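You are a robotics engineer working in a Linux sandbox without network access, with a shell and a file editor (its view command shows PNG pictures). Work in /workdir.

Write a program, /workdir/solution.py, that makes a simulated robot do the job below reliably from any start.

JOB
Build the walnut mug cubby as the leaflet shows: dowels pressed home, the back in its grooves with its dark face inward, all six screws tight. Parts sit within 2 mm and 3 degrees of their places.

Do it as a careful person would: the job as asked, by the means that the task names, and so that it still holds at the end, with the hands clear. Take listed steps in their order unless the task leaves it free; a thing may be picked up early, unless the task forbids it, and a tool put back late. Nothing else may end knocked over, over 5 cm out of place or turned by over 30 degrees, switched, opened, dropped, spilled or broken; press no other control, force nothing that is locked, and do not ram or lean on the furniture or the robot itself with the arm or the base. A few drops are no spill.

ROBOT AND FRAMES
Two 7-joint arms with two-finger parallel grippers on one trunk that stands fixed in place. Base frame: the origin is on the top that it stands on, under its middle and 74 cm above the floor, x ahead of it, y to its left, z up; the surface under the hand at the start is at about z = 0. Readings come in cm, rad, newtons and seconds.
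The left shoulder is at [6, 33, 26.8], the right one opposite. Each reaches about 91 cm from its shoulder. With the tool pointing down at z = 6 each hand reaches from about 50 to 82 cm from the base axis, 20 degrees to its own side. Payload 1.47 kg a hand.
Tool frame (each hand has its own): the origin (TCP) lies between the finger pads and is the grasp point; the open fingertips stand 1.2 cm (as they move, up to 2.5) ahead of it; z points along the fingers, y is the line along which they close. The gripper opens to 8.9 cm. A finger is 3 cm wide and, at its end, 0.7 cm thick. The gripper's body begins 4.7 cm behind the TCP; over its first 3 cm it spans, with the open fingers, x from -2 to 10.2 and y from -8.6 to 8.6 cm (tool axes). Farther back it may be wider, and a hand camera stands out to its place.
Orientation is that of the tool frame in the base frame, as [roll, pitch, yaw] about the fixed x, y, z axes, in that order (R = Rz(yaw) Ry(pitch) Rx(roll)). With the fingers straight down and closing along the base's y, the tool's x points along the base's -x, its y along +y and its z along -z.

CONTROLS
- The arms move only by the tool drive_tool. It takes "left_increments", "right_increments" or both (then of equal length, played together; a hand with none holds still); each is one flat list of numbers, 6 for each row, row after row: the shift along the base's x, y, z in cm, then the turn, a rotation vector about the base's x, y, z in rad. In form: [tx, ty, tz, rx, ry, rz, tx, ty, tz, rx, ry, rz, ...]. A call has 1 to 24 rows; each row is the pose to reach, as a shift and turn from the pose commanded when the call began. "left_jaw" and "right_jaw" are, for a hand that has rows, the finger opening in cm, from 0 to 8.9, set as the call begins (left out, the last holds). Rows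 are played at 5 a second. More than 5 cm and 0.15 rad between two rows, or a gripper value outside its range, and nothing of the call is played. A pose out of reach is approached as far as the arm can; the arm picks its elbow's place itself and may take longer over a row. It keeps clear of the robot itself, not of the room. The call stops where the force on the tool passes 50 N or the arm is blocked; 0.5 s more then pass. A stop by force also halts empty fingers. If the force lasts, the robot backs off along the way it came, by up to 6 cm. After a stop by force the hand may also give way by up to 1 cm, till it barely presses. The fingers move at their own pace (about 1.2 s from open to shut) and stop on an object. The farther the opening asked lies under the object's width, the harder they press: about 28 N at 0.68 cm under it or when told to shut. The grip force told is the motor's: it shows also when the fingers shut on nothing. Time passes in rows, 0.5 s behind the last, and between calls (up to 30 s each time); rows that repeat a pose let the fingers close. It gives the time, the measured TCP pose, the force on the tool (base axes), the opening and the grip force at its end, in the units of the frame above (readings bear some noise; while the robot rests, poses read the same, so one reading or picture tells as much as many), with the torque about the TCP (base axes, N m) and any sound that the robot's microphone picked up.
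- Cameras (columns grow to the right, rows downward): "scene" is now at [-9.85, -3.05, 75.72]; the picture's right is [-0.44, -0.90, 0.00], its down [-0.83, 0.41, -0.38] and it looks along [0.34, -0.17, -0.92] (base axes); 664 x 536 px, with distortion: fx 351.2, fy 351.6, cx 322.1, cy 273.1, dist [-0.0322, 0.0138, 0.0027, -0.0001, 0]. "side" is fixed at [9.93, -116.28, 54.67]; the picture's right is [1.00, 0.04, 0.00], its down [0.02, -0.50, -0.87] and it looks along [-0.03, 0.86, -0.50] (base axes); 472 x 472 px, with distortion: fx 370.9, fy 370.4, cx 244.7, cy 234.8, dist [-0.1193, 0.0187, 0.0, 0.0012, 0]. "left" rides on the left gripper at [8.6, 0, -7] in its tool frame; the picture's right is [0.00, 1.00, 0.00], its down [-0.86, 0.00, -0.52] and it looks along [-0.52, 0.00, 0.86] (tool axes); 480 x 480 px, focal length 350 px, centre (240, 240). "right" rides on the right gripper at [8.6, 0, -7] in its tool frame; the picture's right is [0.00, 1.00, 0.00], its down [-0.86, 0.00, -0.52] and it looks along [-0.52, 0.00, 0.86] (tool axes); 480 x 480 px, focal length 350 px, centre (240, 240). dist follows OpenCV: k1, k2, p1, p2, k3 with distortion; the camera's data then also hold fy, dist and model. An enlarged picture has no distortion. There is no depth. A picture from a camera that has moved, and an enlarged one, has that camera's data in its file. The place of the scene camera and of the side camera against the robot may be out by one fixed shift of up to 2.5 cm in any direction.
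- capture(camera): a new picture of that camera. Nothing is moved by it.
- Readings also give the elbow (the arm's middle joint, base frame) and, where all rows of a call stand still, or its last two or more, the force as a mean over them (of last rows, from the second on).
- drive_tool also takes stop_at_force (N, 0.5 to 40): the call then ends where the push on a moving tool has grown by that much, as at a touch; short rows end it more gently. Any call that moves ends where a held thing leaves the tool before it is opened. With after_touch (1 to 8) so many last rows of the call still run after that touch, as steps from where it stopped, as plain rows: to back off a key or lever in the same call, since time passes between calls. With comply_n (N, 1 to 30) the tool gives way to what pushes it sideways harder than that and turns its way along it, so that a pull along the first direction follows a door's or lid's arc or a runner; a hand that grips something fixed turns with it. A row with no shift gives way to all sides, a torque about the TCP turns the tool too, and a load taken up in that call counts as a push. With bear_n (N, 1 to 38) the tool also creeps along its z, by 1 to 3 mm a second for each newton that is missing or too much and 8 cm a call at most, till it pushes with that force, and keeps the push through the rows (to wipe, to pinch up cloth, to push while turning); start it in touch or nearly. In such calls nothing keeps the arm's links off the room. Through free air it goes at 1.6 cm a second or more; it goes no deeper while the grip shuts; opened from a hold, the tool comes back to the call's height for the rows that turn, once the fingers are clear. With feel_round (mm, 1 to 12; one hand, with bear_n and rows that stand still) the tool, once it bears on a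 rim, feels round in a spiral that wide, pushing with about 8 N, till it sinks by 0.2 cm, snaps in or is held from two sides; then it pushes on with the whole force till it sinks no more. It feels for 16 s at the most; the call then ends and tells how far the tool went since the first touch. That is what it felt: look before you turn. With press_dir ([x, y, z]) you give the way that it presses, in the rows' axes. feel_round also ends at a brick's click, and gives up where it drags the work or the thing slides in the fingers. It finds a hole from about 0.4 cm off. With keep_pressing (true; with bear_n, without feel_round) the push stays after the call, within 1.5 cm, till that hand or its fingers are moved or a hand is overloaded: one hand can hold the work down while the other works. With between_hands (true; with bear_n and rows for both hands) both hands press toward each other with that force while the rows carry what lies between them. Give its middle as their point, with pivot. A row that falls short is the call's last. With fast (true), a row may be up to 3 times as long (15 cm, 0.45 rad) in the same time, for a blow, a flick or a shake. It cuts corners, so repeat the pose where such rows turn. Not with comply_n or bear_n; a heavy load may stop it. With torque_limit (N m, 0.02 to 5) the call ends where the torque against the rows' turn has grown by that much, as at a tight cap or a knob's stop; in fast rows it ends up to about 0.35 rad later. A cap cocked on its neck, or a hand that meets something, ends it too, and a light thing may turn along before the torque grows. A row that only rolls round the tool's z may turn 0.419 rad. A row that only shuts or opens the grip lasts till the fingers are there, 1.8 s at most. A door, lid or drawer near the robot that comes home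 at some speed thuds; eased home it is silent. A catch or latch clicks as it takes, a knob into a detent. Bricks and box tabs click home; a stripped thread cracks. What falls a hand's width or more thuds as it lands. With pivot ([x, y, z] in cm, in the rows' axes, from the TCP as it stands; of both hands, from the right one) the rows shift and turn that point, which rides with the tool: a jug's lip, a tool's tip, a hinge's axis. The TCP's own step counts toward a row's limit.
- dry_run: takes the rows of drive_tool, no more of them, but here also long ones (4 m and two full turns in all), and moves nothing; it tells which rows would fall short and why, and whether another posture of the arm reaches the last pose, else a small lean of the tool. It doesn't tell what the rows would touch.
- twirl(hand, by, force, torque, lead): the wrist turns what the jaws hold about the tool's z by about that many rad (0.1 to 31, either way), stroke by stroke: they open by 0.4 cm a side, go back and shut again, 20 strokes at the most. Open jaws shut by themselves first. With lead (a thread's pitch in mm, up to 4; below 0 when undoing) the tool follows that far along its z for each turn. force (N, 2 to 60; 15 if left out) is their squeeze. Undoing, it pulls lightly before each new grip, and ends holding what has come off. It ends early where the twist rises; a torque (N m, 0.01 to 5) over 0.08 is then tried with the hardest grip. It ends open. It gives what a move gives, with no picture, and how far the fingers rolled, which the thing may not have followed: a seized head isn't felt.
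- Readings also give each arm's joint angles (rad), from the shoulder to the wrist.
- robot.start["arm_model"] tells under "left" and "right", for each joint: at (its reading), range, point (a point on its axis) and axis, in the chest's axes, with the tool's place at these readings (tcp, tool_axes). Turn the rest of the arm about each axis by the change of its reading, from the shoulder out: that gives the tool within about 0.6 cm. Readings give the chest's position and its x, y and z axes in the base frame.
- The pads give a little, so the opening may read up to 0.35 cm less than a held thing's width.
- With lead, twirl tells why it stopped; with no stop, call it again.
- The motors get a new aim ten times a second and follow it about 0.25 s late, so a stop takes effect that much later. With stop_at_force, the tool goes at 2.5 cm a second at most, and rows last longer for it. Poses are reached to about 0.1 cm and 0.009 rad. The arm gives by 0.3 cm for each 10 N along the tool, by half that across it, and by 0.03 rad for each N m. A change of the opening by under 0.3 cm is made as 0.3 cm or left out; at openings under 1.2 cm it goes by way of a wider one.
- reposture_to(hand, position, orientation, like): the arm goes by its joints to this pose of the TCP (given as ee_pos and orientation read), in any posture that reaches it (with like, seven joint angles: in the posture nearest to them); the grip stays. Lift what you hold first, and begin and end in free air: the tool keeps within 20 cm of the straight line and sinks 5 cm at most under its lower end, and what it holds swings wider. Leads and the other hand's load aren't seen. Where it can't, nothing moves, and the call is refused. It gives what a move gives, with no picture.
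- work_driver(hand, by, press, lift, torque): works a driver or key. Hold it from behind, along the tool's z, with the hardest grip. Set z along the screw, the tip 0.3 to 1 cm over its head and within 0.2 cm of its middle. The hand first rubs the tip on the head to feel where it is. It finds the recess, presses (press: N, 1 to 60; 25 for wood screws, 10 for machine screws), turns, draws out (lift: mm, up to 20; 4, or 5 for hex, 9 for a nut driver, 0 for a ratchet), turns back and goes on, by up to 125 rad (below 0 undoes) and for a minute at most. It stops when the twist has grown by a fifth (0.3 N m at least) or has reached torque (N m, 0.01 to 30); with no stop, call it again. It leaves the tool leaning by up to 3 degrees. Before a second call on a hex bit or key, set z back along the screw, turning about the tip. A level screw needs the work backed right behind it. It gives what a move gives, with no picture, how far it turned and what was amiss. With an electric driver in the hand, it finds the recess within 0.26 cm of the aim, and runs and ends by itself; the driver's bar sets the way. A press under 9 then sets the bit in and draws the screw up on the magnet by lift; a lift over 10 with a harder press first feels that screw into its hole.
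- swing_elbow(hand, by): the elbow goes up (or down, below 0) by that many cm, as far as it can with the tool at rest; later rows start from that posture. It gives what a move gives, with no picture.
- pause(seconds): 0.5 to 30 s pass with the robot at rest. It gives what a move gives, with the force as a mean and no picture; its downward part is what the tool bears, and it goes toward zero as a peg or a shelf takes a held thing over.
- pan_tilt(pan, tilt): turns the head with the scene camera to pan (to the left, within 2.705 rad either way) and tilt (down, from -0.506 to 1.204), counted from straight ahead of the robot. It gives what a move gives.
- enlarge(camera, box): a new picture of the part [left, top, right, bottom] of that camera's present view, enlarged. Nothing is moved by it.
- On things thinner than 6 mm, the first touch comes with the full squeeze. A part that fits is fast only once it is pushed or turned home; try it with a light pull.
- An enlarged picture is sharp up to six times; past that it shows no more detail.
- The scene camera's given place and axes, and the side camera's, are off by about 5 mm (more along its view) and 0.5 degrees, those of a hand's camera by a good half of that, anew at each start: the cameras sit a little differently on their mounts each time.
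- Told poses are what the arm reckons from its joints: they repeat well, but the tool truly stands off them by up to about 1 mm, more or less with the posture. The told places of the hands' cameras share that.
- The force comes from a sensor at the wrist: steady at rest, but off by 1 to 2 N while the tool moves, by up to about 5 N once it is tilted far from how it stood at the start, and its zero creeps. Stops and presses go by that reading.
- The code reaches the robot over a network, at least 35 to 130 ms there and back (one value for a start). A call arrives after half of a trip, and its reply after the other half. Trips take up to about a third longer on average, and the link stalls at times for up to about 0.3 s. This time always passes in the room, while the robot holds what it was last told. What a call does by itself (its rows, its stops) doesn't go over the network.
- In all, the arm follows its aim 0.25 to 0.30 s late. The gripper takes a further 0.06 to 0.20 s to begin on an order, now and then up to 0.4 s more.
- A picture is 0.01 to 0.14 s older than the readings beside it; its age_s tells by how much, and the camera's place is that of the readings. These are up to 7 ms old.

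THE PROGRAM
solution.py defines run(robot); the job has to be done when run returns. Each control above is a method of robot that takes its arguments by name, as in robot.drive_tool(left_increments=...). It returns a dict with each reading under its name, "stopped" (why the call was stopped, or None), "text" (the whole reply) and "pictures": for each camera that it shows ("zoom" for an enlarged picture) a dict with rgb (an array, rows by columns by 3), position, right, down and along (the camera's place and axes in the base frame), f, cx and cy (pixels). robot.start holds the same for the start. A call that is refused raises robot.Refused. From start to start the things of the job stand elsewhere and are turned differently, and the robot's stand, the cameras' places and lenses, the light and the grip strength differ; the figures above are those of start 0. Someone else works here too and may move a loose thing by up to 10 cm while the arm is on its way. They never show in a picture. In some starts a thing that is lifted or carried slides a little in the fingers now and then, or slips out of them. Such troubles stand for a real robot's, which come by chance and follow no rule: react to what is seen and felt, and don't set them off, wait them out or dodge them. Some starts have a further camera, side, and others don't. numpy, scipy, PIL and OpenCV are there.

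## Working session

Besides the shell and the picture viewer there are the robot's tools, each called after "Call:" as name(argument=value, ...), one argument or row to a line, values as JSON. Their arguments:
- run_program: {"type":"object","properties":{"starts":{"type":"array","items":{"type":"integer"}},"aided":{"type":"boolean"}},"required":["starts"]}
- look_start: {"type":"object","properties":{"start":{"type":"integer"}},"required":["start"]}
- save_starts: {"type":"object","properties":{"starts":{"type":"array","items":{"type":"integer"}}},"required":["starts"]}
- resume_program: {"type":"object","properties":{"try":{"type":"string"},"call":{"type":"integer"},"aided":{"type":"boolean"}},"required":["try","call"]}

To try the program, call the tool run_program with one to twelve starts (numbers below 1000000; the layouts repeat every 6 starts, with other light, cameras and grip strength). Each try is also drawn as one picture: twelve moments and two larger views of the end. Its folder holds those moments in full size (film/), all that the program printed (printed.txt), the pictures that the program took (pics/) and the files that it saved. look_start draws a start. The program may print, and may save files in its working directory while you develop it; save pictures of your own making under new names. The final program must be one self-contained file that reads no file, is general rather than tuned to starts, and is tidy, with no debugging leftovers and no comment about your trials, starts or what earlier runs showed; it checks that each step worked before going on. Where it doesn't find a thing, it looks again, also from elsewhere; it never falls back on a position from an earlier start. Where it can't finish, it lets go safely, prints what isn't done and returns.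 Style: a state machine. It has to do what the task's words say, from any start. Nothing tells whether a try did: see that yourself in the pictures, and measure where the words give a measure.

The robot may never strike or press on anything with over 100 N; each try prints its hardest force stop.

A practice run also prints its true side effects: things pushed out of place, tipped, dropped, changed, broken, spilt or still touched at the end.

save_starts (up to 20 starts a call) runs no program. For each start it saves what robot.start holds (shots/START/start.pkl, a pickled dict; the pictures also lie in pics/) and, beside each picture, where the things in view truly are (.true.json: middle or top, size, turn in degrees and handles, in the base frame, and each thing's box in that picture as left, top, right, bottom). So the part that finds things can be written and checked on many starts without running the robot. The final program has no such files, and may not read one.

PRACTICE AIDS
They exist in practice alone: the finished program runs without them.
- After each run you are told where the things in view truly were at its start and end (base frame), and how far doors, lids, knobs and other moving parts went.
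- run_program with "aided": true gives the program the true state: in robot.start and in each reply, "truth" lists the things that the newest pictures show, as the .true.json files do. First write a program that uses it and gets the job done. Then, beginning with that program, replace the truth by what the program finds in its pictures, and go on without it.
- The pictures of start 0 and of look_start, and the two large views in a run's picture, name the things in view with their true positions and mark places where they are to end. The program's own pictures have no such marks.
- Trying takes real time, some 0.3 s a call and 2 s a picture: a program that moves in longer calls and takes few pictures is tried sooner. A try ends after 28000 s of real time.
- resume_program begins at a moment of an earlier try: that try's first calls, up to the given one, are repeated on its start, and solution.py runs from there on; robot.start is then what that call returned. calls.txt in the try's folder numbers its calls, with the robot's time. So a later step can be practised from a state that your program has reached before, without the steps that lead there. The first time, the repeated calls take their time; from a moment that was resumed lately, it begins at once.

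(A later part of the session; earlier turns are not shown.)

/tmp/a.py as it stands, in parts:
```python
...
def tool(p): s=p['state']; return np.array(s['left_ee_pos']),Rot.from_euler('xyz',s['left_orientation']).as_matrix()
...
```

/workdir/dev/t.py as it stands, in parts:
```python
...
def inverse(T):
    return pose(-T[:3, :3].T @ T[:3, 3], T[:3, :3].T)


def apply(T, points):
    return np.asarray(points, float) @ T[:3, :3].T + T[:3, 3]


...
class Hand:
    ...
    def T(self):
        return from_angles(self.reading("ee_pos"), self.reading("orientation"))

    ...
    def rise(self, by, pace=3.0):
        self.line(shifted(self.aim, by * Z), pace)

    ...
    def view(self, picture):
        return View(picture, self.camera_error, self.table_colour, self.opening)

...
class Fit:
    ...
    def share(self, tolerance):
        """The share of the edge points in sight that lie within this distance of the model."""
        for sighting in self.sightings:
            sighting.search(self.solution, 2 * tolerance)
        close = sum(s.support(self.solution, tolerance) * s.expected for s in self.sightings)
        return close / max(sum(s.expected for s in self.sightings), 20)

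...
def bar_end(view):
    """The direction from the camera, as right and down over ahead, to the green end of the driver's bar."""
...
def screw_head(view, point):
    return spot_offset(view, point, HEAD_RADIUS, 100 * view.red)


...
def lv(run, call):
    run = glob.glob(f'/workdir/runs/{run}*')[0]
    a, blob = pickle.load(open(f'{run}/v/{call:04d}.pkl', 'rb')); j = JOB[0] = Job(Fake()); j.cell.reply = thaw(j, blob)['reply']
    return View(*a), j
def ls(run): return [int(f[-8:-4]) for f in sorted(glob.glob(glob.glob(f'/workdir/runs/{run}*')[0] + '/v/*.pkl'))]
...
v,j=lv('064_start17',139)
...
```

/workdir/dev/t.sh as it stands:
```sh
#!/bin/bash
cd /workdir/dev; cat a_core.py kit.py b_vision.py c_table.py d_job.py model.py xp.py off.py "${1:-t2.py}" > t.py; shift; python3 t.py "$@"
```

View /workdir/pics/m.png

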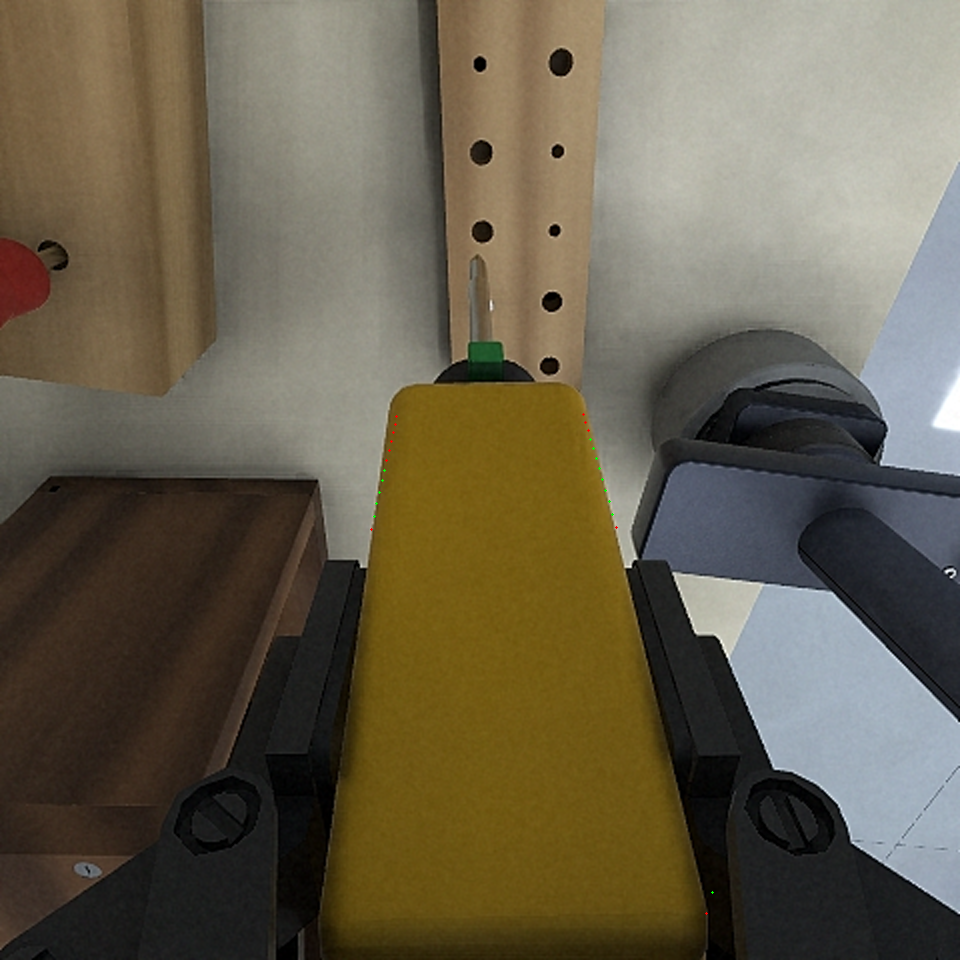

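```bash
cd /workdir/runs; for d in 057* 061* 062* 063* 064*; do echo $d; grep -B4 -E "\] tip " $d/log.txt | grep -vE "STATE" | cut -c1-100; grep -E "\] driver " $d/log.txt | cut -c1-80; done; cd ../dev; cat > t2.py <<'E'
log=lambda *a:None
for run in ('061_start15','062_start16','063_start17','063_start18'):
    L=open(f'/workdir/runs/{run}/log.txt').read().split('\n')
    import re
    for i,l in enumerate(L):
        if 'worked' in l and 'come to a stand' in l:
            c=int(l[1:l.index(' ')]); p=np.array([float(x) for x in l[l.rindex('[')+1:-1].split()])
            cs=[k for k in ls(run) if k>c][0]; v,j=lv(run,cs)
            head=apply(j.place['cubby'],j.hole); off=screw_head(v,head)
            if off is not None: print(run,c,(v.tool[:3,:3].T@(head+off-p)).round(2), j.tip.round(2))
E
./t.sh t2.py
```

```text
057_start14
[718 1283] driver [ 30.729 -19.258] [4.078 4.104] 0.0863
[727 1298] driver slide -0 0
[727 1298] bit 0.375 [ 0.003 -0.067]
[727 1298] tip [ 0.309 -0.06  18.64 ] [-0.101 -4.61 ]
[718 1283] driver [ 30.729 -19.258] [4.078 4.104] 0.0863
[727 1298] driver slide -0 0
[737 1310] driver slide -0.0117 0.000538
[742 1357] driver slide -0.153 -0.0242
[750 1371] driver slide 0.015 -0.00179
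[755 1404] driver slide -0.00568 -0.00329
[763 1417] driver slide -0.0289 -0.0059
[768 1452] driver slide -0 -0.0121
[776 1466] driver slide 0.00189 -0.00744
[781 1500] driver slide -0.0394 -0.00329
[788 1512] driver slide -0.0702 -0.00179
[793 1548] driver slide -0.0546 0.0121
[799 1555] driver slide -0.0704 0.0075
[804 1589] driver slide -0.0762 -0.0229
[809 1595] driver slide -0.103 -0.0155
[814 1631] driver slide -0.102 -0.0116
[819 1637] driver slide -0.0832 -0.0155
[824 1672] driver slide -0.14 -0.0174
[830 1679] driver slide -0.143 -0.015
[836 1711] driver slide -0.115 -0.0121
[843 1720] driver slide -0.101 -0.00196
[848 1753] driver slide -0.143 -0.0229
[854 1762] driver slide -0.161 -0.0157
[859 1860] driver slide -0.0341 -0.00846
[865 1866] driver slide -0.026 -0.014
[870 1905] driver slide -0.00823 -0.00846
[876 1914] driver slide 0.0361 -0.0134
[881 1975] driver slide -0.0262 -0.009
[886 1982] driver slide -0.037 -0.00846
[894 1991] driver slide -0.037 -0.00846
[902 2000] driver slide -0.0657 -0.00846
[910 2013] driver [ 31.104 -19.465] [4.116 4.126] 0.68
061_start15
[779 1352] bit at [-0.017  0.    18.73 ] bar [  0.691 -14.819]
[779 1352] bit 0.396 [-0.001 -0.077]
[779 1352] spot [-0.12   0.014] 0.875 16
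[779 1352] tip [ 0.314  0.007 18.73 ] (-0.01 -4.13 0.00 | -0.89)
[771 1339] driver [ 30.751 -14.318] [4.14  4.115] 89.8
[995 2028] driver [ 30.956 -14.626] [4.133 4.126] 89.2
062_start16
[781 1382] bit at [ 0.     0.016 18.7  ] bar [  0.024 -13.294]
[781 1382] bit 0.424 [-0.005 -0.085]
[781 1382] spot [ 0.001 -0.015] 0.812 16
[781 1382] tip [ 0.245 -0.133 18.7  ] (0.05 -4.33 0.00 | 1.10)
[773 1368] driver [ 30.909 -14.391] [4.102 4.127] 0.349
[944 2006] driver [ 31.467 -14.55 ] [4.1   4.126] 0.0326
063_start17
[744 1338] bit at [ 0.    0.   18.76] bar [  2.025 -15.724]
[744 1338] bit 0.364 [-0.004 -0.073]
[744 1338] spot [-0.142  0.035] 0.812 16
[744 1338] tip [ 0.193  0.094 18.76 ] (-0.04 -4.30 0.00 | 0.59)
[736 1324] driver [ 30.724 -14.187] [4.12  4.122] 0.231
063_start18
[816 1465] bit at [ 0.    0.   18.74] bar [  0.357 -15.248]
[816 1465] bit 0.387 [ 0.002 -0.078]
[816 1465] spot [-0.154  0.006] 0.812 16
[816 1465] tip [ 0.222  0.075 18.74 ] (-0.13 -4.27 0.00 | -0.15)
[808 1452] driver [ 30.826 -74.322] [4.14  4.121] 89.8
[990 2080] driver [ 31.222 -74.558] [4.131 4.116] 89.5
064_start17
[125 191] bit at [ 0.   0.  18.7] bar [  1.692 -16.153]
[125 191] bit 0.369 [-0.006 -0.074]
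[125 191] spot [-0.128  0.03 ] 0.812 16
[125 191] tip [ 0.342 -0.047 18.7  ] (0.03 -4.27 0.00 | 0.27)
[117 178] driver [ 30.726 -14.201] [4.119 4.118] 89.8
061_start15 804 [-0.11 -0.06 -0.04] [ 0.31  0.07 18.73]
061_start15 836 [-0.09 -0.17 -0.09] [ 0.24 -0.03 19.19]
061_start15 864 [-0.19 -0.   -0.07] [ 0.25 -0.09 19.19]
061_start15 899 [-0.13  0.07 -0.15] [ 0.19 -0.03 19.8 ]
061_start15 926 [-0.19  0.   -0.09] [ 0.16 -0.02 19.65]
062_start16 804 [ 0.14 -0.04 -0.09] [ 0.12  0.06 18.7 ]
062_start16 834 [-0.   -0.01 -0.08] [ 0.12  0.01 18.7 ]
062_start16 859 [-0.09 -0.11 -0.14] [ 0.05  0.03 18.7 ]
062_start16 880 [ 0.04 -0.07 -0.2 ] [-0.11  0.03 18.7 ]
062_start16 903 [ 0.1  -0.02 -0.06] [-0.15  0.   18.7 ]
062_start16 926 [-0.07  0.03 -0.06] [-0.14  0.01 18.7 ]
063_start17 768 [-0.04 -0.04 -0.12] [ 0.17  0.1  18.76]
063_start17 813 [-0.11 -0.09 -0.17] [ 0.21  0.1  18.76]
063_start17 860 [-0.05  0.01 -0.17] [-0.08  0.06 18.87]
063_start17 882 [-0.11  0.01 -0.24] [-0.15  0.04 18.87]
063_start18 840 [-0.09  0.07  0.03] [ 0.19  0.07 18.74]
063_start18 870 [-0.05 -0.02 -0.05] [ 0.06  0.09 18.74]
063_start18 894 [-0.1 -0.1 -0.1] [ 0.01  0.07 18.74]
063_start18 915 [ 0.01 -0.06 -0.06] [-0.16  0.03 18.74]
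063_start18 943 [-0.06  0.04  0.01] [-0.17  0.02 18.74]
063_start18 972 [-0.04  0.01 -0.11] [-0.21 -0.   18.74]
```

```bash
cd /workdir/dev; cp -r . /tmp/dev_ctx9_start; cat > t2.py <<'E'
log=lambda *a:None
def body_front(view):
    body = ndimage.binary_opening(view.yellow > 0.8, iterations=3)
    rim = ndimage.binary_dilation(body, iterations=2) & ~ndimage.binary_erosion(body, iterations=2, border_value=1)
    down, right = np.gradient(view.rgb[..., 0] - view.rgb[..., 2]) * rim
    def edge(rise):
        weight = np.maximum(rise, 0) ** 2 + 1e-9
        return weight @ (np.arange(rise.shape[1]) + 0.5) / weight.sum(1)
    middle = int(np.median(np.nonzero(body)[1]))
    top = np.median(edge(down.T)[middle + np.arange(-int(0.05*view.f), int(0.05*view.f))])
    rows = np.arange(int(top + 0.04 * view.f), int(top + 0.14 * view.f))
    low, high = (np.polyfit(rows + 0.5 - top, edge(s * right)[rows], 1)[1] for s in (1, -1))
    ray = np.r_[(np.array([(low + high) / 2, top]) - view.centre) / view.f, 1]
    return apply(inverse(view.tool) @ view.T, ray * view.f * 4.2 / (high - low))
for run in ('057_start14','061_start15','062_start16','063_start17','063_start18'):
  print(run); k=0
  for c in ls(run):
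    if c<720: continue
    v,j=lv(run,c)
    if getattr(j,'tip',None) is None or not j.main.held or v.f>351: continue
    k+=1
    if k<(16 if run[:3] in('061','063') and run[-1]!='8' else 4) or (run=='063_start17' and k<20): print(c,j.tip.round(2),body_front(v).round(2))
E
./t.sh t2.py | cut -c1-170
```

```text
057_start14
735 [ 0.31 -0.06 18.64] [ 1.04 -0.12  9.58]
748 [ 0.31 -0.06 18.49] [ 1.34 -0.02  8.81]
761 [ 0.31 -0.06 18.49] [ 1.05 -0.12  9.46]
061_start15
784 [ 0.31  0.01 18.73] [1.42 0.01 8.69]
800 [ 0.31  0.06 18.73] [1.38 0.05 8.77]
815 [ 0.28  0.07 18.73] [1.25 0.   9.52]
832 [ 0.22 -0.02 19.19] [1.32 0.01 9.36]
845 [ 0.27 -0.12 19.19] [ 1.36 -0.06  9.27]
858 [ 0.24 -0.09 19.19] [ 1.35 -0.02  9.27]
871 [ 0.2  -0.1  19.19] [ 1.23 -0.03  9.45]
874 [ 0.2  -0.1  19.19] [ 1.34 -0.05  9.22]
877 [ 0.2  -0.1  19.19] [ 1.18 -0.03  9.56]
880 [ 0.2  -0.1  19.19] [ 1.2  -0.03  9.52]
883 [ 0.2  -0.1  19.19] [ 1.25 -0.03  9.4 ]
895 [ 0.19 -0.09 19.19] [ 1.23  0.04 10.04]
908 [ 0.1  -0.05 19.8 ] [ 1.13  0.02 10.15]
921 [ 0.14 -0.01 19.65] [1.24 0.01 9.91]
935 [ 0.12 -0.01 19.65] [ 1.16  0.02 10.05]
062_start16
786 [ 0.25 -0.13 18.7 ] [1.25 0.02 8.76]
800 [ 0.11  0.05 18.7 ] [1.27 0.04 8.66]
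815 [ 0.09  0.07 18.7 ] [1.22 0.05 8.74]
063_start17
749 [ 0.19  0.09 18.76] [1.33 0.04 8.8 ]
763 [ 0.19  0.1  18.76] [1.31 0.07 8.77]
777 [ 0.2   0.09 18.76] [1.18 0.01 9.06]
794 [ 0.25  0.08 18.76] [1.2  0.04 8.99]
808 [ 0.21  0.11 18.76] [1.23 0.06 8.91]
822 [ 0.2   0.08 18.76] [1.27 0.03 8.81]
825 [ 0.2   0.08 18.76] [ 1.08 -0.01  9.15]
828 [ 0.2   0.08 18.76] [1.33 0.04 8.69]
839 [ 0.21  0.11 18.4 ] [1.13 0.02 8.91]
842 [ 0.21  0.11 18.4 ] [0.94 0.03 9.29]
845 [ 0.21  0.11 18.4 ] [1.13 0.03 8.89]
856 [-0.07  0.06 18.87] [1.21 0.03 8.65]
867 [-0.09  0.05 18.87] [0.97 0.02 9.15]
878 [-0.15  0.03 18.87] [1.13 0.04 8.79]
889 [-0.21  0.02 18.87] [0.86 0.01 9.28]
906 [-0.17  0.02 18.87] [ 2.21 -0.16  7.88]
909 [-0.17  0.02 18.87] [ 2.08 -0.18  8.17]
912 [-0.17  0.02 18.87] [ 2.19 -0.15  7.92]
918 [-0.17 -0.31 21.97] [ 2.16 -0.15  7.99]
063_start18
821 [ 0.22  0.07 18.74] [1.19 0.05 9.  ]
836 [ 0.2   0.08 18.74] [1.28 0.04 8.71]
851 [ 0.11  0.08 18.74] [1.18 0.06 8.89]
```

```bash
cd /workdir/dev; cat > t2.py <<'E'
log=lambda *a:None
def body_front(view, mode):
    body = ndimage.binary_opening(view.yellow > 0.8, iterations=3)
    near = ndimage.binary_dilation(body, iterations=3)
    if mode==0: share = np.clip((view.yellow - 0.5) / 0.4, 0, 1) * near
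    if mode==1: share = np.clip((view.yellow - 0.4) / 0.3, 0, 1) * near
    if mode==2: share = np.clip((view.yellow - 0.7) / 0.4, 0, 1) * near
    rows = np.arange(view.size[1]) + .5
    width = share.sum(1); 
    first = np.argmax(body.any(1)); 
    use = slice(first + int(0.04 * view.f), first + int(0.14 * view.f))
    middle = (share[use] @ (np.arange(view.size[0]) + .5)).sum() / width[use].sum()
    top = use.start - np.median(share[:use.start, int(middle - .05*view.f):int(middle + .05*view.f)].sum(0))
    w = width[use].mean(); r = rows[use].mean()
    def ray(c, r): return (inverse(view.tool) @ view.T)[:3,:3] @ np.r_[(np.array([c, r]) - view.centre) / view.f, 1]
    eye = (inverse(view.tool) @ view.T)[:3,3]
    P = eye + ray(middle, r) * view.f * 4.1 / w
    d = ray(middle, top)
    return np.r_[P, (eye + d * (P[0] - eye[0]) / d[0])[2]]
for run in ('061_start15','063_start17'):
  print(run); k=0
  for c in ls(run):
    if c<720: continue
    v,j=lv(run,c)
    if getattr(j,'tip',None) is None or not j.main.held or v.f>351: continue
    k+=1
    if k<20: print(c,j.tip.round(2),*[body_front(v,m).round(2) for m in range(3)])
E
./t.sh t2.py | cut -c1-170
```

```text
061_start15
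784 [ 0.31  0.01 18.73] [1.52 0.   5.51 8.4 ] [1.64 0.01 5.31 8.26] [ 0.78 -0.04  6.78  9.6 ]
800 [ 0.31  0.06 18.73] [1.51 0.03 5.44 8.41] [1.63 0.03 5.24 8.23] [0.82 0.06 6.63 9.55]
815 [ 0.28  0.07 18.73] [ 1.45 -0.    5.97  9.07] [1.58 0.   5.73 8.9 ] [-0.09 -0.05  8.69 11.84]
832 [ 0.22 -0.02 19.19] [1.45 0.01 5.88 8.96] [1.59 0.01 5.63 8.74] [-0.18  0.01  8.74 11.93]
845 [ 0.27 -0.12 19.19] [ 1.49 -0.03  5.82  8.92] [ 1.61 -0.02  5.6   8.73] [ 0.8  -0.07  7.01 10.05]
858 [ 0.24 -0.09 19.19] [ 1.47 -0.01  5.85  8.95] [ 1.59 -0.01  5.63  8.8 ] [ 0.64 -0.01  7.3  10.34]
871 [ 0.2  -0.1  19.19] [ 1.43 -0.02  5.92  8.97] [ 1.57 -0.02  5.67  8.78] [ 0.16 -0.06  8.15 11.23]
874 [ 0.2  -0.1  19.19] [ 1.46 -0.01  5.78  8.86] [ 1.61 -0.01  5.53  8.62] [-0.61 -0.02  9.39 12.61]
877 [ 0.2  -0.1  19.19] [ 1.44 -0.01  5.81  8.91] [ 1.59 -0.01  5.55  8.66] [-0.89  0.01  9.87 13.18]
880 [ 0.2  -0.1  19.19] [ 1.41 -0.02  5.87  8.98] [ 1.56 -0.02  5.6   8.74] [-0.75 -0.    9.63 12.93]
883 [ 0.2  -0.1  19.19] [ 1.44 -0.01  5.81  8.91] [ 1.57 -0.01  5.59  8.73] [ 0.76 -0.03  7.   10.07]
895 [ 0.19 -0.09 19.19] [1.44 0.02 6.25 9.47] [1.6  0.01 5.97 9.23] [-0.05  0.04  8.92 12.14]
908 [ 0.1  -0.05 19.8 ] [1.4  0.01 6.23 9.46] [1.54 0.01 5.99 9.25] [ 0.46  0.03  7.91 11.09]
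921 [ 0.14 -0.01 19.65] [1.43 0.01 6.17 9.41] [1.56 0.01 5.95 9.25] [ 0.96  0.04  7.03 10.22]
935 [ 0.12 -0.01 19.65] [1.37 0.   6.28 9.5 ] [1.52 0.   6.02 9.29] [-0.24 -0.04  9.16 12.42]
938 [ 0.12 -0.01 19.65] [1.41 0.01 6.12 9.37] [1.56 0.01 5.85 9.15] [-1.2   0.03 10.77 14.26]
941 [ 0.12 -0.01 19.65] [1.39 0.01 6.17 9.42] [1.55 0.01 5.88 9.18] [-1.4   0.03 11.11 14.68]
944 [ 0.12 -0.01 19.65] [1.36 0.01 6.22 9.49] [1.53 0.01 5.92 9.23] [-1.18  0.01 10.73 14.17]
947 [ 0.12 -0.01 19.65] [1.36 0.   6.3  9.49] [1.52 0.01 6.03 9.27] [-0.31 -0.04  9.28 12.52]
063_start17
749 [ 0.19  0.09 18.76] [1.47 0.   5.45 8.45] [ 1.58 -0.    5.27  8.33] [ 1.05 -0.    6.18  9.16]
763 [ 0.19  0.1  18.76] [1.42 0.02 5.54 8.46] [1.54 0.01 5.33 8.27] [0.64 0.07 6.89 9.79]
777 [ 0.2   0.09 18.76] [ 1.38 -0.02  5.6   8.55] [ 1.54 -0.02  5.33  8.32] [-0.21 -0.04  8.39 11.38]
794 [ 0.25  0.08 18.76] [ 1.4  -0.    5.49  8.46] [ 1.53 -0.01  5.26  8.23] [-0.61  0.06  8.97 12.13]
808 [ 0.21  0.11 18.76] [1.4  0.01 5.49 8.45] [ 1.53 -0.    5.27  8.25] [ 0.04  0.06  7.84 10.85]
822 [ 0.2   0.08 18.76] [ 1.43 -0.01  5.44  8.41] [ 1.54 -0.01  5.25  8.28] [ 1.02 -0.01  6.16  9.05]
825 [ 0.2   0.08 18.76] [ 1.33 -0.02  5.61  8.59] [ 1.48 -0.01  5.34  8.37] [ 0.34 -0.03  7.32 10.26]
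828 [ 0.2   0.08 18.76] [ 1.43 -0.01  5.44  8.41] [ 1.54 -0.01  5.26  8.29] [ 1.01 -0.02  6.17  9.08]
839 [ 0.21  0.11 18.4 ] [ 1.31 -0.    5.48  8.43] [ 1.45 -0.    5.24  8.2 ] [-0.02 -0.03  7.75 10.76]
842 [ 0.21  0.11 18.4 ] [ 1.26 -0.01  5.57  8.54] [ 1.41 -0.01  5.31  8.29] [ 0.21 -0.02  7.36 10.23]
845 [ 0.21  0.11 18.4 ] [ 1.32 -0.    5.47  8.41] [ 1.46 -0.    5.23  8.19] [ 0.3  -0.02  7.2  10.14]
856 [-0.07  0.06 18.87] [1.33 0.   5.45 8.38] [ 1.45 -0.    5.24  8.23] [ 0.21  0.05  7.36 10.28]
867 [-0.09  0.05 18.87] [ 1.28 -0.    5.54  8.42] [ 1.43 -0.    5.28  8.17] [-0.14  0.01  7.96 10.86]
878 [-0.15  0.03 18.87] [1.32 0.01 5.39 8.34] [ 1.45 -0.    5.16  8.13] [-0.02  0.07  7.65 10.58]
889 [-0.21  0.02 18.87] [ 1.22 -0.03  5.56  8.47] [ 1.39 -0.03  5.26  8.18] [-1.24 -0.04  9.74 12.83]
906 [-0.17  0.02 18.87] [ 1.95 -0.12  5.43  8.43] [ 2.03 -0.12  5.28  8.36] [ 1.76 -0.12  5.78  8.76]
909 [-0.17  0.02 18.87] [ 1.86 -0.13  5.5   8.62] [ 1.97 -0.12  5.31  8.46] [ 1.47 -0.15  6.23  9.37]
912 [-0.17  0.02 18.87] [ 1.93 -0.11  5.37  8.47] [ 2.01 -0.11  5.23  8.39] [ 1.74 -0.11  5.72  8.79]
918 [-0.17 -0.31 21.97] [ 1.92 -0.11  5.39  8.46] [ 2.01 -0.12  5.22  8.32] [ 1.38 -0.11  6.39  9.49]
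```

```bash
cd /workdir/dev; cat > t2.py <<'E'
log=lambda *a:None
def bar3(view, mode):
    green = ndimage.binary_opening(view.red < -0.3, iterations=2)
    near = ndimage.binary_dilation(green, iterations=5)
    if mode==0: share = np.clip(-(view.red + 0.15) / 0.3, 0, 1) * near
    else: share = np.clip(-(view.red + 0.05) / 0.2, 0, 1) * near
    first = np.argmax(green.any(1))
    use = slice(first + int(0.012 * view.f), first + int(0.028 * view.f))
    w = share[use].sum(1).mean()
    middle = (share[use] @ (np.arange(view.size[0]) + .5)).sum() / share[use].sum()
    top = use.start - np.median(share[:use.start, int(middle - .012*view.f):int(middle + .012*view.f)].sum(0))
    ray = np.r_[(np.array([middle, top]) - view.centre) / view.f, 1]
    return np.r_[apply(inverse(view.tool) @ view.T, ray * view.f * .8 / w), use.stop - 480]
for run in ('061_start15','063_start17','063_start18'):
  print(run); k=0
  for c in ls(run):
    if c<720: continue
    v,j=lv(run,c)
    if getattr(j,'tip',None) is None or not j.main.held or v.f<351: continue
    k+=1
    if k<25: print(c,int(v.f),(bar_end(v)*100).round(2),*[bar3(v,m).round(2) for m in range(2)])
E
./t.sh t2.py | cut -c1-170
```

```text
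061_start15
779 2098 [  0.69 -14.82] [  2.3  -0.    8.7 -25. ] [  2.4   -0.     8.46 -25.  ]
786 1845 [  0.7  -14.86] [2.27 0.   8.77 1.  ] [ 2.37 -0.    8.54  1.  ]
793 2098 [  0.79 -14.87] [2.29 0.02 8.73 4.  ] [2.39 0.02 8.5  4.  ]
802 1865 [  0.83 -14.86] [2.32 0.02 8.64 4.  ] [2.45 0.02 8.36 4.  ]
807 1805 [  0.84 -14.78] [2.31 0.02 8.64 5.  ] [2.44 0.02 8.35 5.  ]
817 1929 [  0.69 -15.81] [  2.24  -0.     9.27 -14.  ] [  2.34  -0.     9.03 -14.  ]
825 2098 [  0.6  -15.58] [ 2.22 -0.02  9.24  1.  ] [ 2.31 -0.02  9.01  1.  ]
834 1907 [  0.58 -15.62] [ 2.23 -0.02  9.2  -5.  ] [ 2.34 -0.02  8.96 -5.  ]
839 1825 [  0.29 -15.72] [ 2.29 -0.07  9.12 -1.  ] [ 2.4  -0.07  8.85 -1.  ]
847 1865 [  0.31 -15.71] [ 2.25 -0.07  9.2  -1.  ] [ 2.35 -0.07  8.97 -1.  ]
853 2098 [  0.41 -15.63] [ 2.26 -0.05  9.13 -6.  ] [ 2.36 -0.05  8.92 -6.  ]
860 1907 [  0.4  -15.65] [ 2.29 -0.05  9.06  0.  ] [ 2.41 -0.05  8.79  0.  ]
867 1825 [  0.39 -15.5 ] [ 2.27 -0.05  9.08  3.  ] [ 2.39 -0.05  8.8   3.  ]
885 1929 [  0.37 -15.43] [ 2.22 -0.05  9.16 -1.  ] [ 2.33 -0.05  8.9  -1.  ]
890 2098 [  0.45 -15.49] [ 2.25 -0.04  9.1  -9.  ] [ 2.36 -0.04  8.84 -9.  ]
897 1886 [  0.63 -16.5 ] [  2.23  -0.01   9.62 -22.  ] [  2.33  -0.01   9.37 -22.  ]
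903 1886 [  0.57 -16.25] [ 2.2  -0.01  9.58 -1.  ] [ 2.3  -0.02  9.33 -1.  ]
910 1998 [  0.59 -16.2 ] [ 2.17 -0.01  9.65 -7.  ] [ 2.29 -0.01  9.37 -7.  ]
915 2098 [  0.64 -16.25] [  2.2   -0.01   9.59 -19.  ] [  2.31  -0.01   9.32 -19.  ]
923 1907 [  0.63 -16.3 ] [ 2.26 -0.01  9.44 -7.  ] [ 2.41 -0.01  9.09 -7.  ]
929 1845 [  0.64 -16.18] [ 2.26 -0.01  9.4  -5.  ] [ 2.4  -0.01  9.06 -5.  ]
985 1584 [  0.64 -16.02] [ 2.09 -0.01  9.72 -6.  ] [ 2.24 -0.01  9.38 -6.  ]
988 1907 [  0.62 -16.01] [ 2.11 -0.01  9.68 -7.  ] [ 2.24 -0.01  9.38 -7.  ]
063_start17
744 2098 [  2.03 -15.72] [  2.23   0.02   8.69 -38.  ] [  2.33   0.02   8.46 -38.  ]
751 1929 [  2.04 -15.74] [  2.23   0.02   8.67 -18.  ] [  2.34   0.02   8.42 -18.  ]
756 2098 [  2.03 -15.72] [  2.25   0.03   8.62 -20.  ] [  2.35   0.02   8.39 -20.  ]
765 1886 [  2.02 -15.68] [  2.25   0.03   8.62 -20.  ] [  2.37   0.02   8.35 -20.  ]
771 1786 [  1.99 -15.75] [  2.24   0.01   8.65 -22.  ] [  2.36   0.01   8.37 -22.  ]
779 1886 [  1.97 -15.73] [  2.19   0.02   8.78 -21.  ] [  2.28   0.01   8.57 -21.  ]
796 1886 [  1.97 -15.61] [  2.17   0.02   8.77 -16.  ] [  2.27   0.01   8.55 -16.  ]
801 2098 [  2.03 -15.58] [  2.2    0.02   8.7  -17.  ] [  2.28   0.02   8.5  -17.  ]
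810 1907 [  1.99 -15.57] [  2.21   0.02   8.67 -15.  ] [  2.31   0.01   8.45 -15.  ]
816 1786 [  1.94 -15.54] [  2.2    0.01   8.66 -13.  ] [  2.31   0.01   8.42 -13.  ]
830 1907 [  1.99 -15.52] [  2.19   0.02   8.68 -14.  ] [  2.3    0.01   8.42 -14.  ]
836 2098 [  2.03 -14.91] [ 2.12  0.02  8.59 -9.  ] [ 2.23  0.02  8.36 -9.  ]
847 1865 [  2.03 -14.89] [  2.07   0.03   8.71 -15.  ] [  2.17   0.02   8.49 -15.  ]
852 2072 [  2.   -14.86] [  2.09   0.02   8.66 -22.  ] [  2.18   0.02   8.45 -22.  ]
858 1865 [  2.01 -14.85] [  2.12   0.02   8.57 -17.  ] [  2.24   0.02   8.31 -17.  ]
863 1825 [  1.98 -14.82] [  2.11   0.02   8.58 -16.  ] [  2.22   0.02   8.32 -16.  ]
869 1929 [  2.04 -14.78] [  2.05   0.02   8.72 -16.  ] [  2.14   0.02   8.5  -16.  ]
874 2098 [  1.98 -14.77] [  2.06   0.02   8.69 -30.  ] [  2.15   0.01   8.48 -30.  ]
880 1886 [  1.99 -14.78] [  2.1    0.02   8.59 -22.  ] [  2.2    0.01   8.37 -22.  ]
885 1786 [  1.93 -14.61] [  2.06   0.01   8.62 -17.  ] [  2.16   0.     8.4  -17.  ]
891 1886 [  1.88 -14.61] [  2.     0.01   8.76 -24.  ] [  2.09   0.     8.55 -24.  ]
914 1886 [  0.89 -19.77] [   3.09   -0.17    8.25 -116.  ] [   3.18   -0.17    8.02 -116.  ]
920 1713 [  0.93 -19.82] [  3.11  -0.17   8.21 -28.  ] [  3.23  -0.17   7.91 -28.  ]
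924 2072 [  0.96 -19.78] [  3.11  -0.16   8.2  -32.  ] [  3.22  -0.17   7.93 -32.  ]
063_start18
816 2098 [  0.36 -15.25] [  2.18   0.04   8.76 -28.  ] [  2.28   0.04   8.52 -28.  ]
823 1845 [  0.38 -15.22] [  2.15   0.04   8.82 -12.  ] [  2.25   0.04   8.61 -12.  ]
828 2098 [  0.41 -15.15] [ 2.17  0.05  8.74 -8.  ] [ 2.25  0.05  8.55 -8.  ]
838 1865 [  0.36 -15.13] [ 2.16  0.05  8.76 -9.  ] [ 2.27  0.05  8.5  -9.  ]
843 1786 [  0.4  -14.91] [ 2.12  0.04  8.78 -7.  ] [ 2.23  0.05  8.53 -7.  ]
853 1886 [  0.38 -14.95] [ 2.13  0.05  8.73 -9.  ] [ 2.25  0.05  8.48 -9.  ]
860 2098 [  0.41 -14.82] [  2.12   0.05   8.71 -13.  ] [  2.22   0.05   8.49 -13.  ]
868 1845 [  0.38 -14.8 ] [  2.12   0.05   8.71 -11.  ] [  2.23   0.05   8.47 -11.  ]
873 1786 [  0.37 -14.63] [ 2.09  0.04  8.71 -7.  ] [ 2.21  0.04  8.44 -7.  ]
881 1865 [  0.36 -14.63] [  2.06   0.04   8.79 -13.  ] [  2.14   0.04   8.6  -13.  ]
886 2098 [  0.31 -14.63] [  2.1    0.04   8.69 -15.  ] [  2.2    0.04   8.46 -15.  ]
892 1805 [  0.34 -14.64] [  2.09   0.04   8.71 -13.  ] [  2.21   0.04   8.44 -13.  ]
897 1805 [  0.23 -14.42] [ 2.06  0.02  8.71 -9.  ] [ 2.17  0.02  8.45 -9.  ]
902 1886 [  0.25 -14.41] [  2.02   0.02   8.79 -15.  ] [  2.11   0.02   8.6  -15.  ]
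907 2098 [  0.26 -14.1 ] [  1.99   0.03   8.73 -10.  ] [  2.08   0.03   8.53 -10.  ]
913 1865 [  0.24 -14.11] [  2.01   0.02   8.68 -14.  ] [  2.12   0.03   8.44 -14.  ]
918 1805 [  0.22 -14.07] [  1.99   0.02   8.7  -13.  ] [  2.1    0.02   8.46 -13.  ]
925 1886 [  0.2  -14.03] [  1.98   0.02   8.73 -13.  ] [  2.09   0.02   8.49 -13.  ]
930 2098 [  0.26 -14.06] [  2.     0.03   8.7  -15.  ] [  2.09   0.03   8.5  -15.  ]
941 1865 [  0.24 -14.06] [  2.03   0.03   8.63 -13.  ] [  2.17   0.03   8.33 -13.  ]
946 1786 [  0.2  -13.99] [  2.02   0.02   8.6  -11.  ] [  2.18   0.02   8.25 -11.  ]
956 1886 [  0.2  -13.97] [  1.97   0.02   8.72 -12.  ] [  2.08   0.02   8.48 -12.  ]
961 2098 [  0.21 -13.91] [  1.98   0.02   8.7  -18.  ] [  2.07   0.02   8.5  -18.  ]
970 1865 [  0.19 -13.94] [  1.97   0.02   8.72 -16.  ] [  2.07   0.02   8.5  -16.  ]
```

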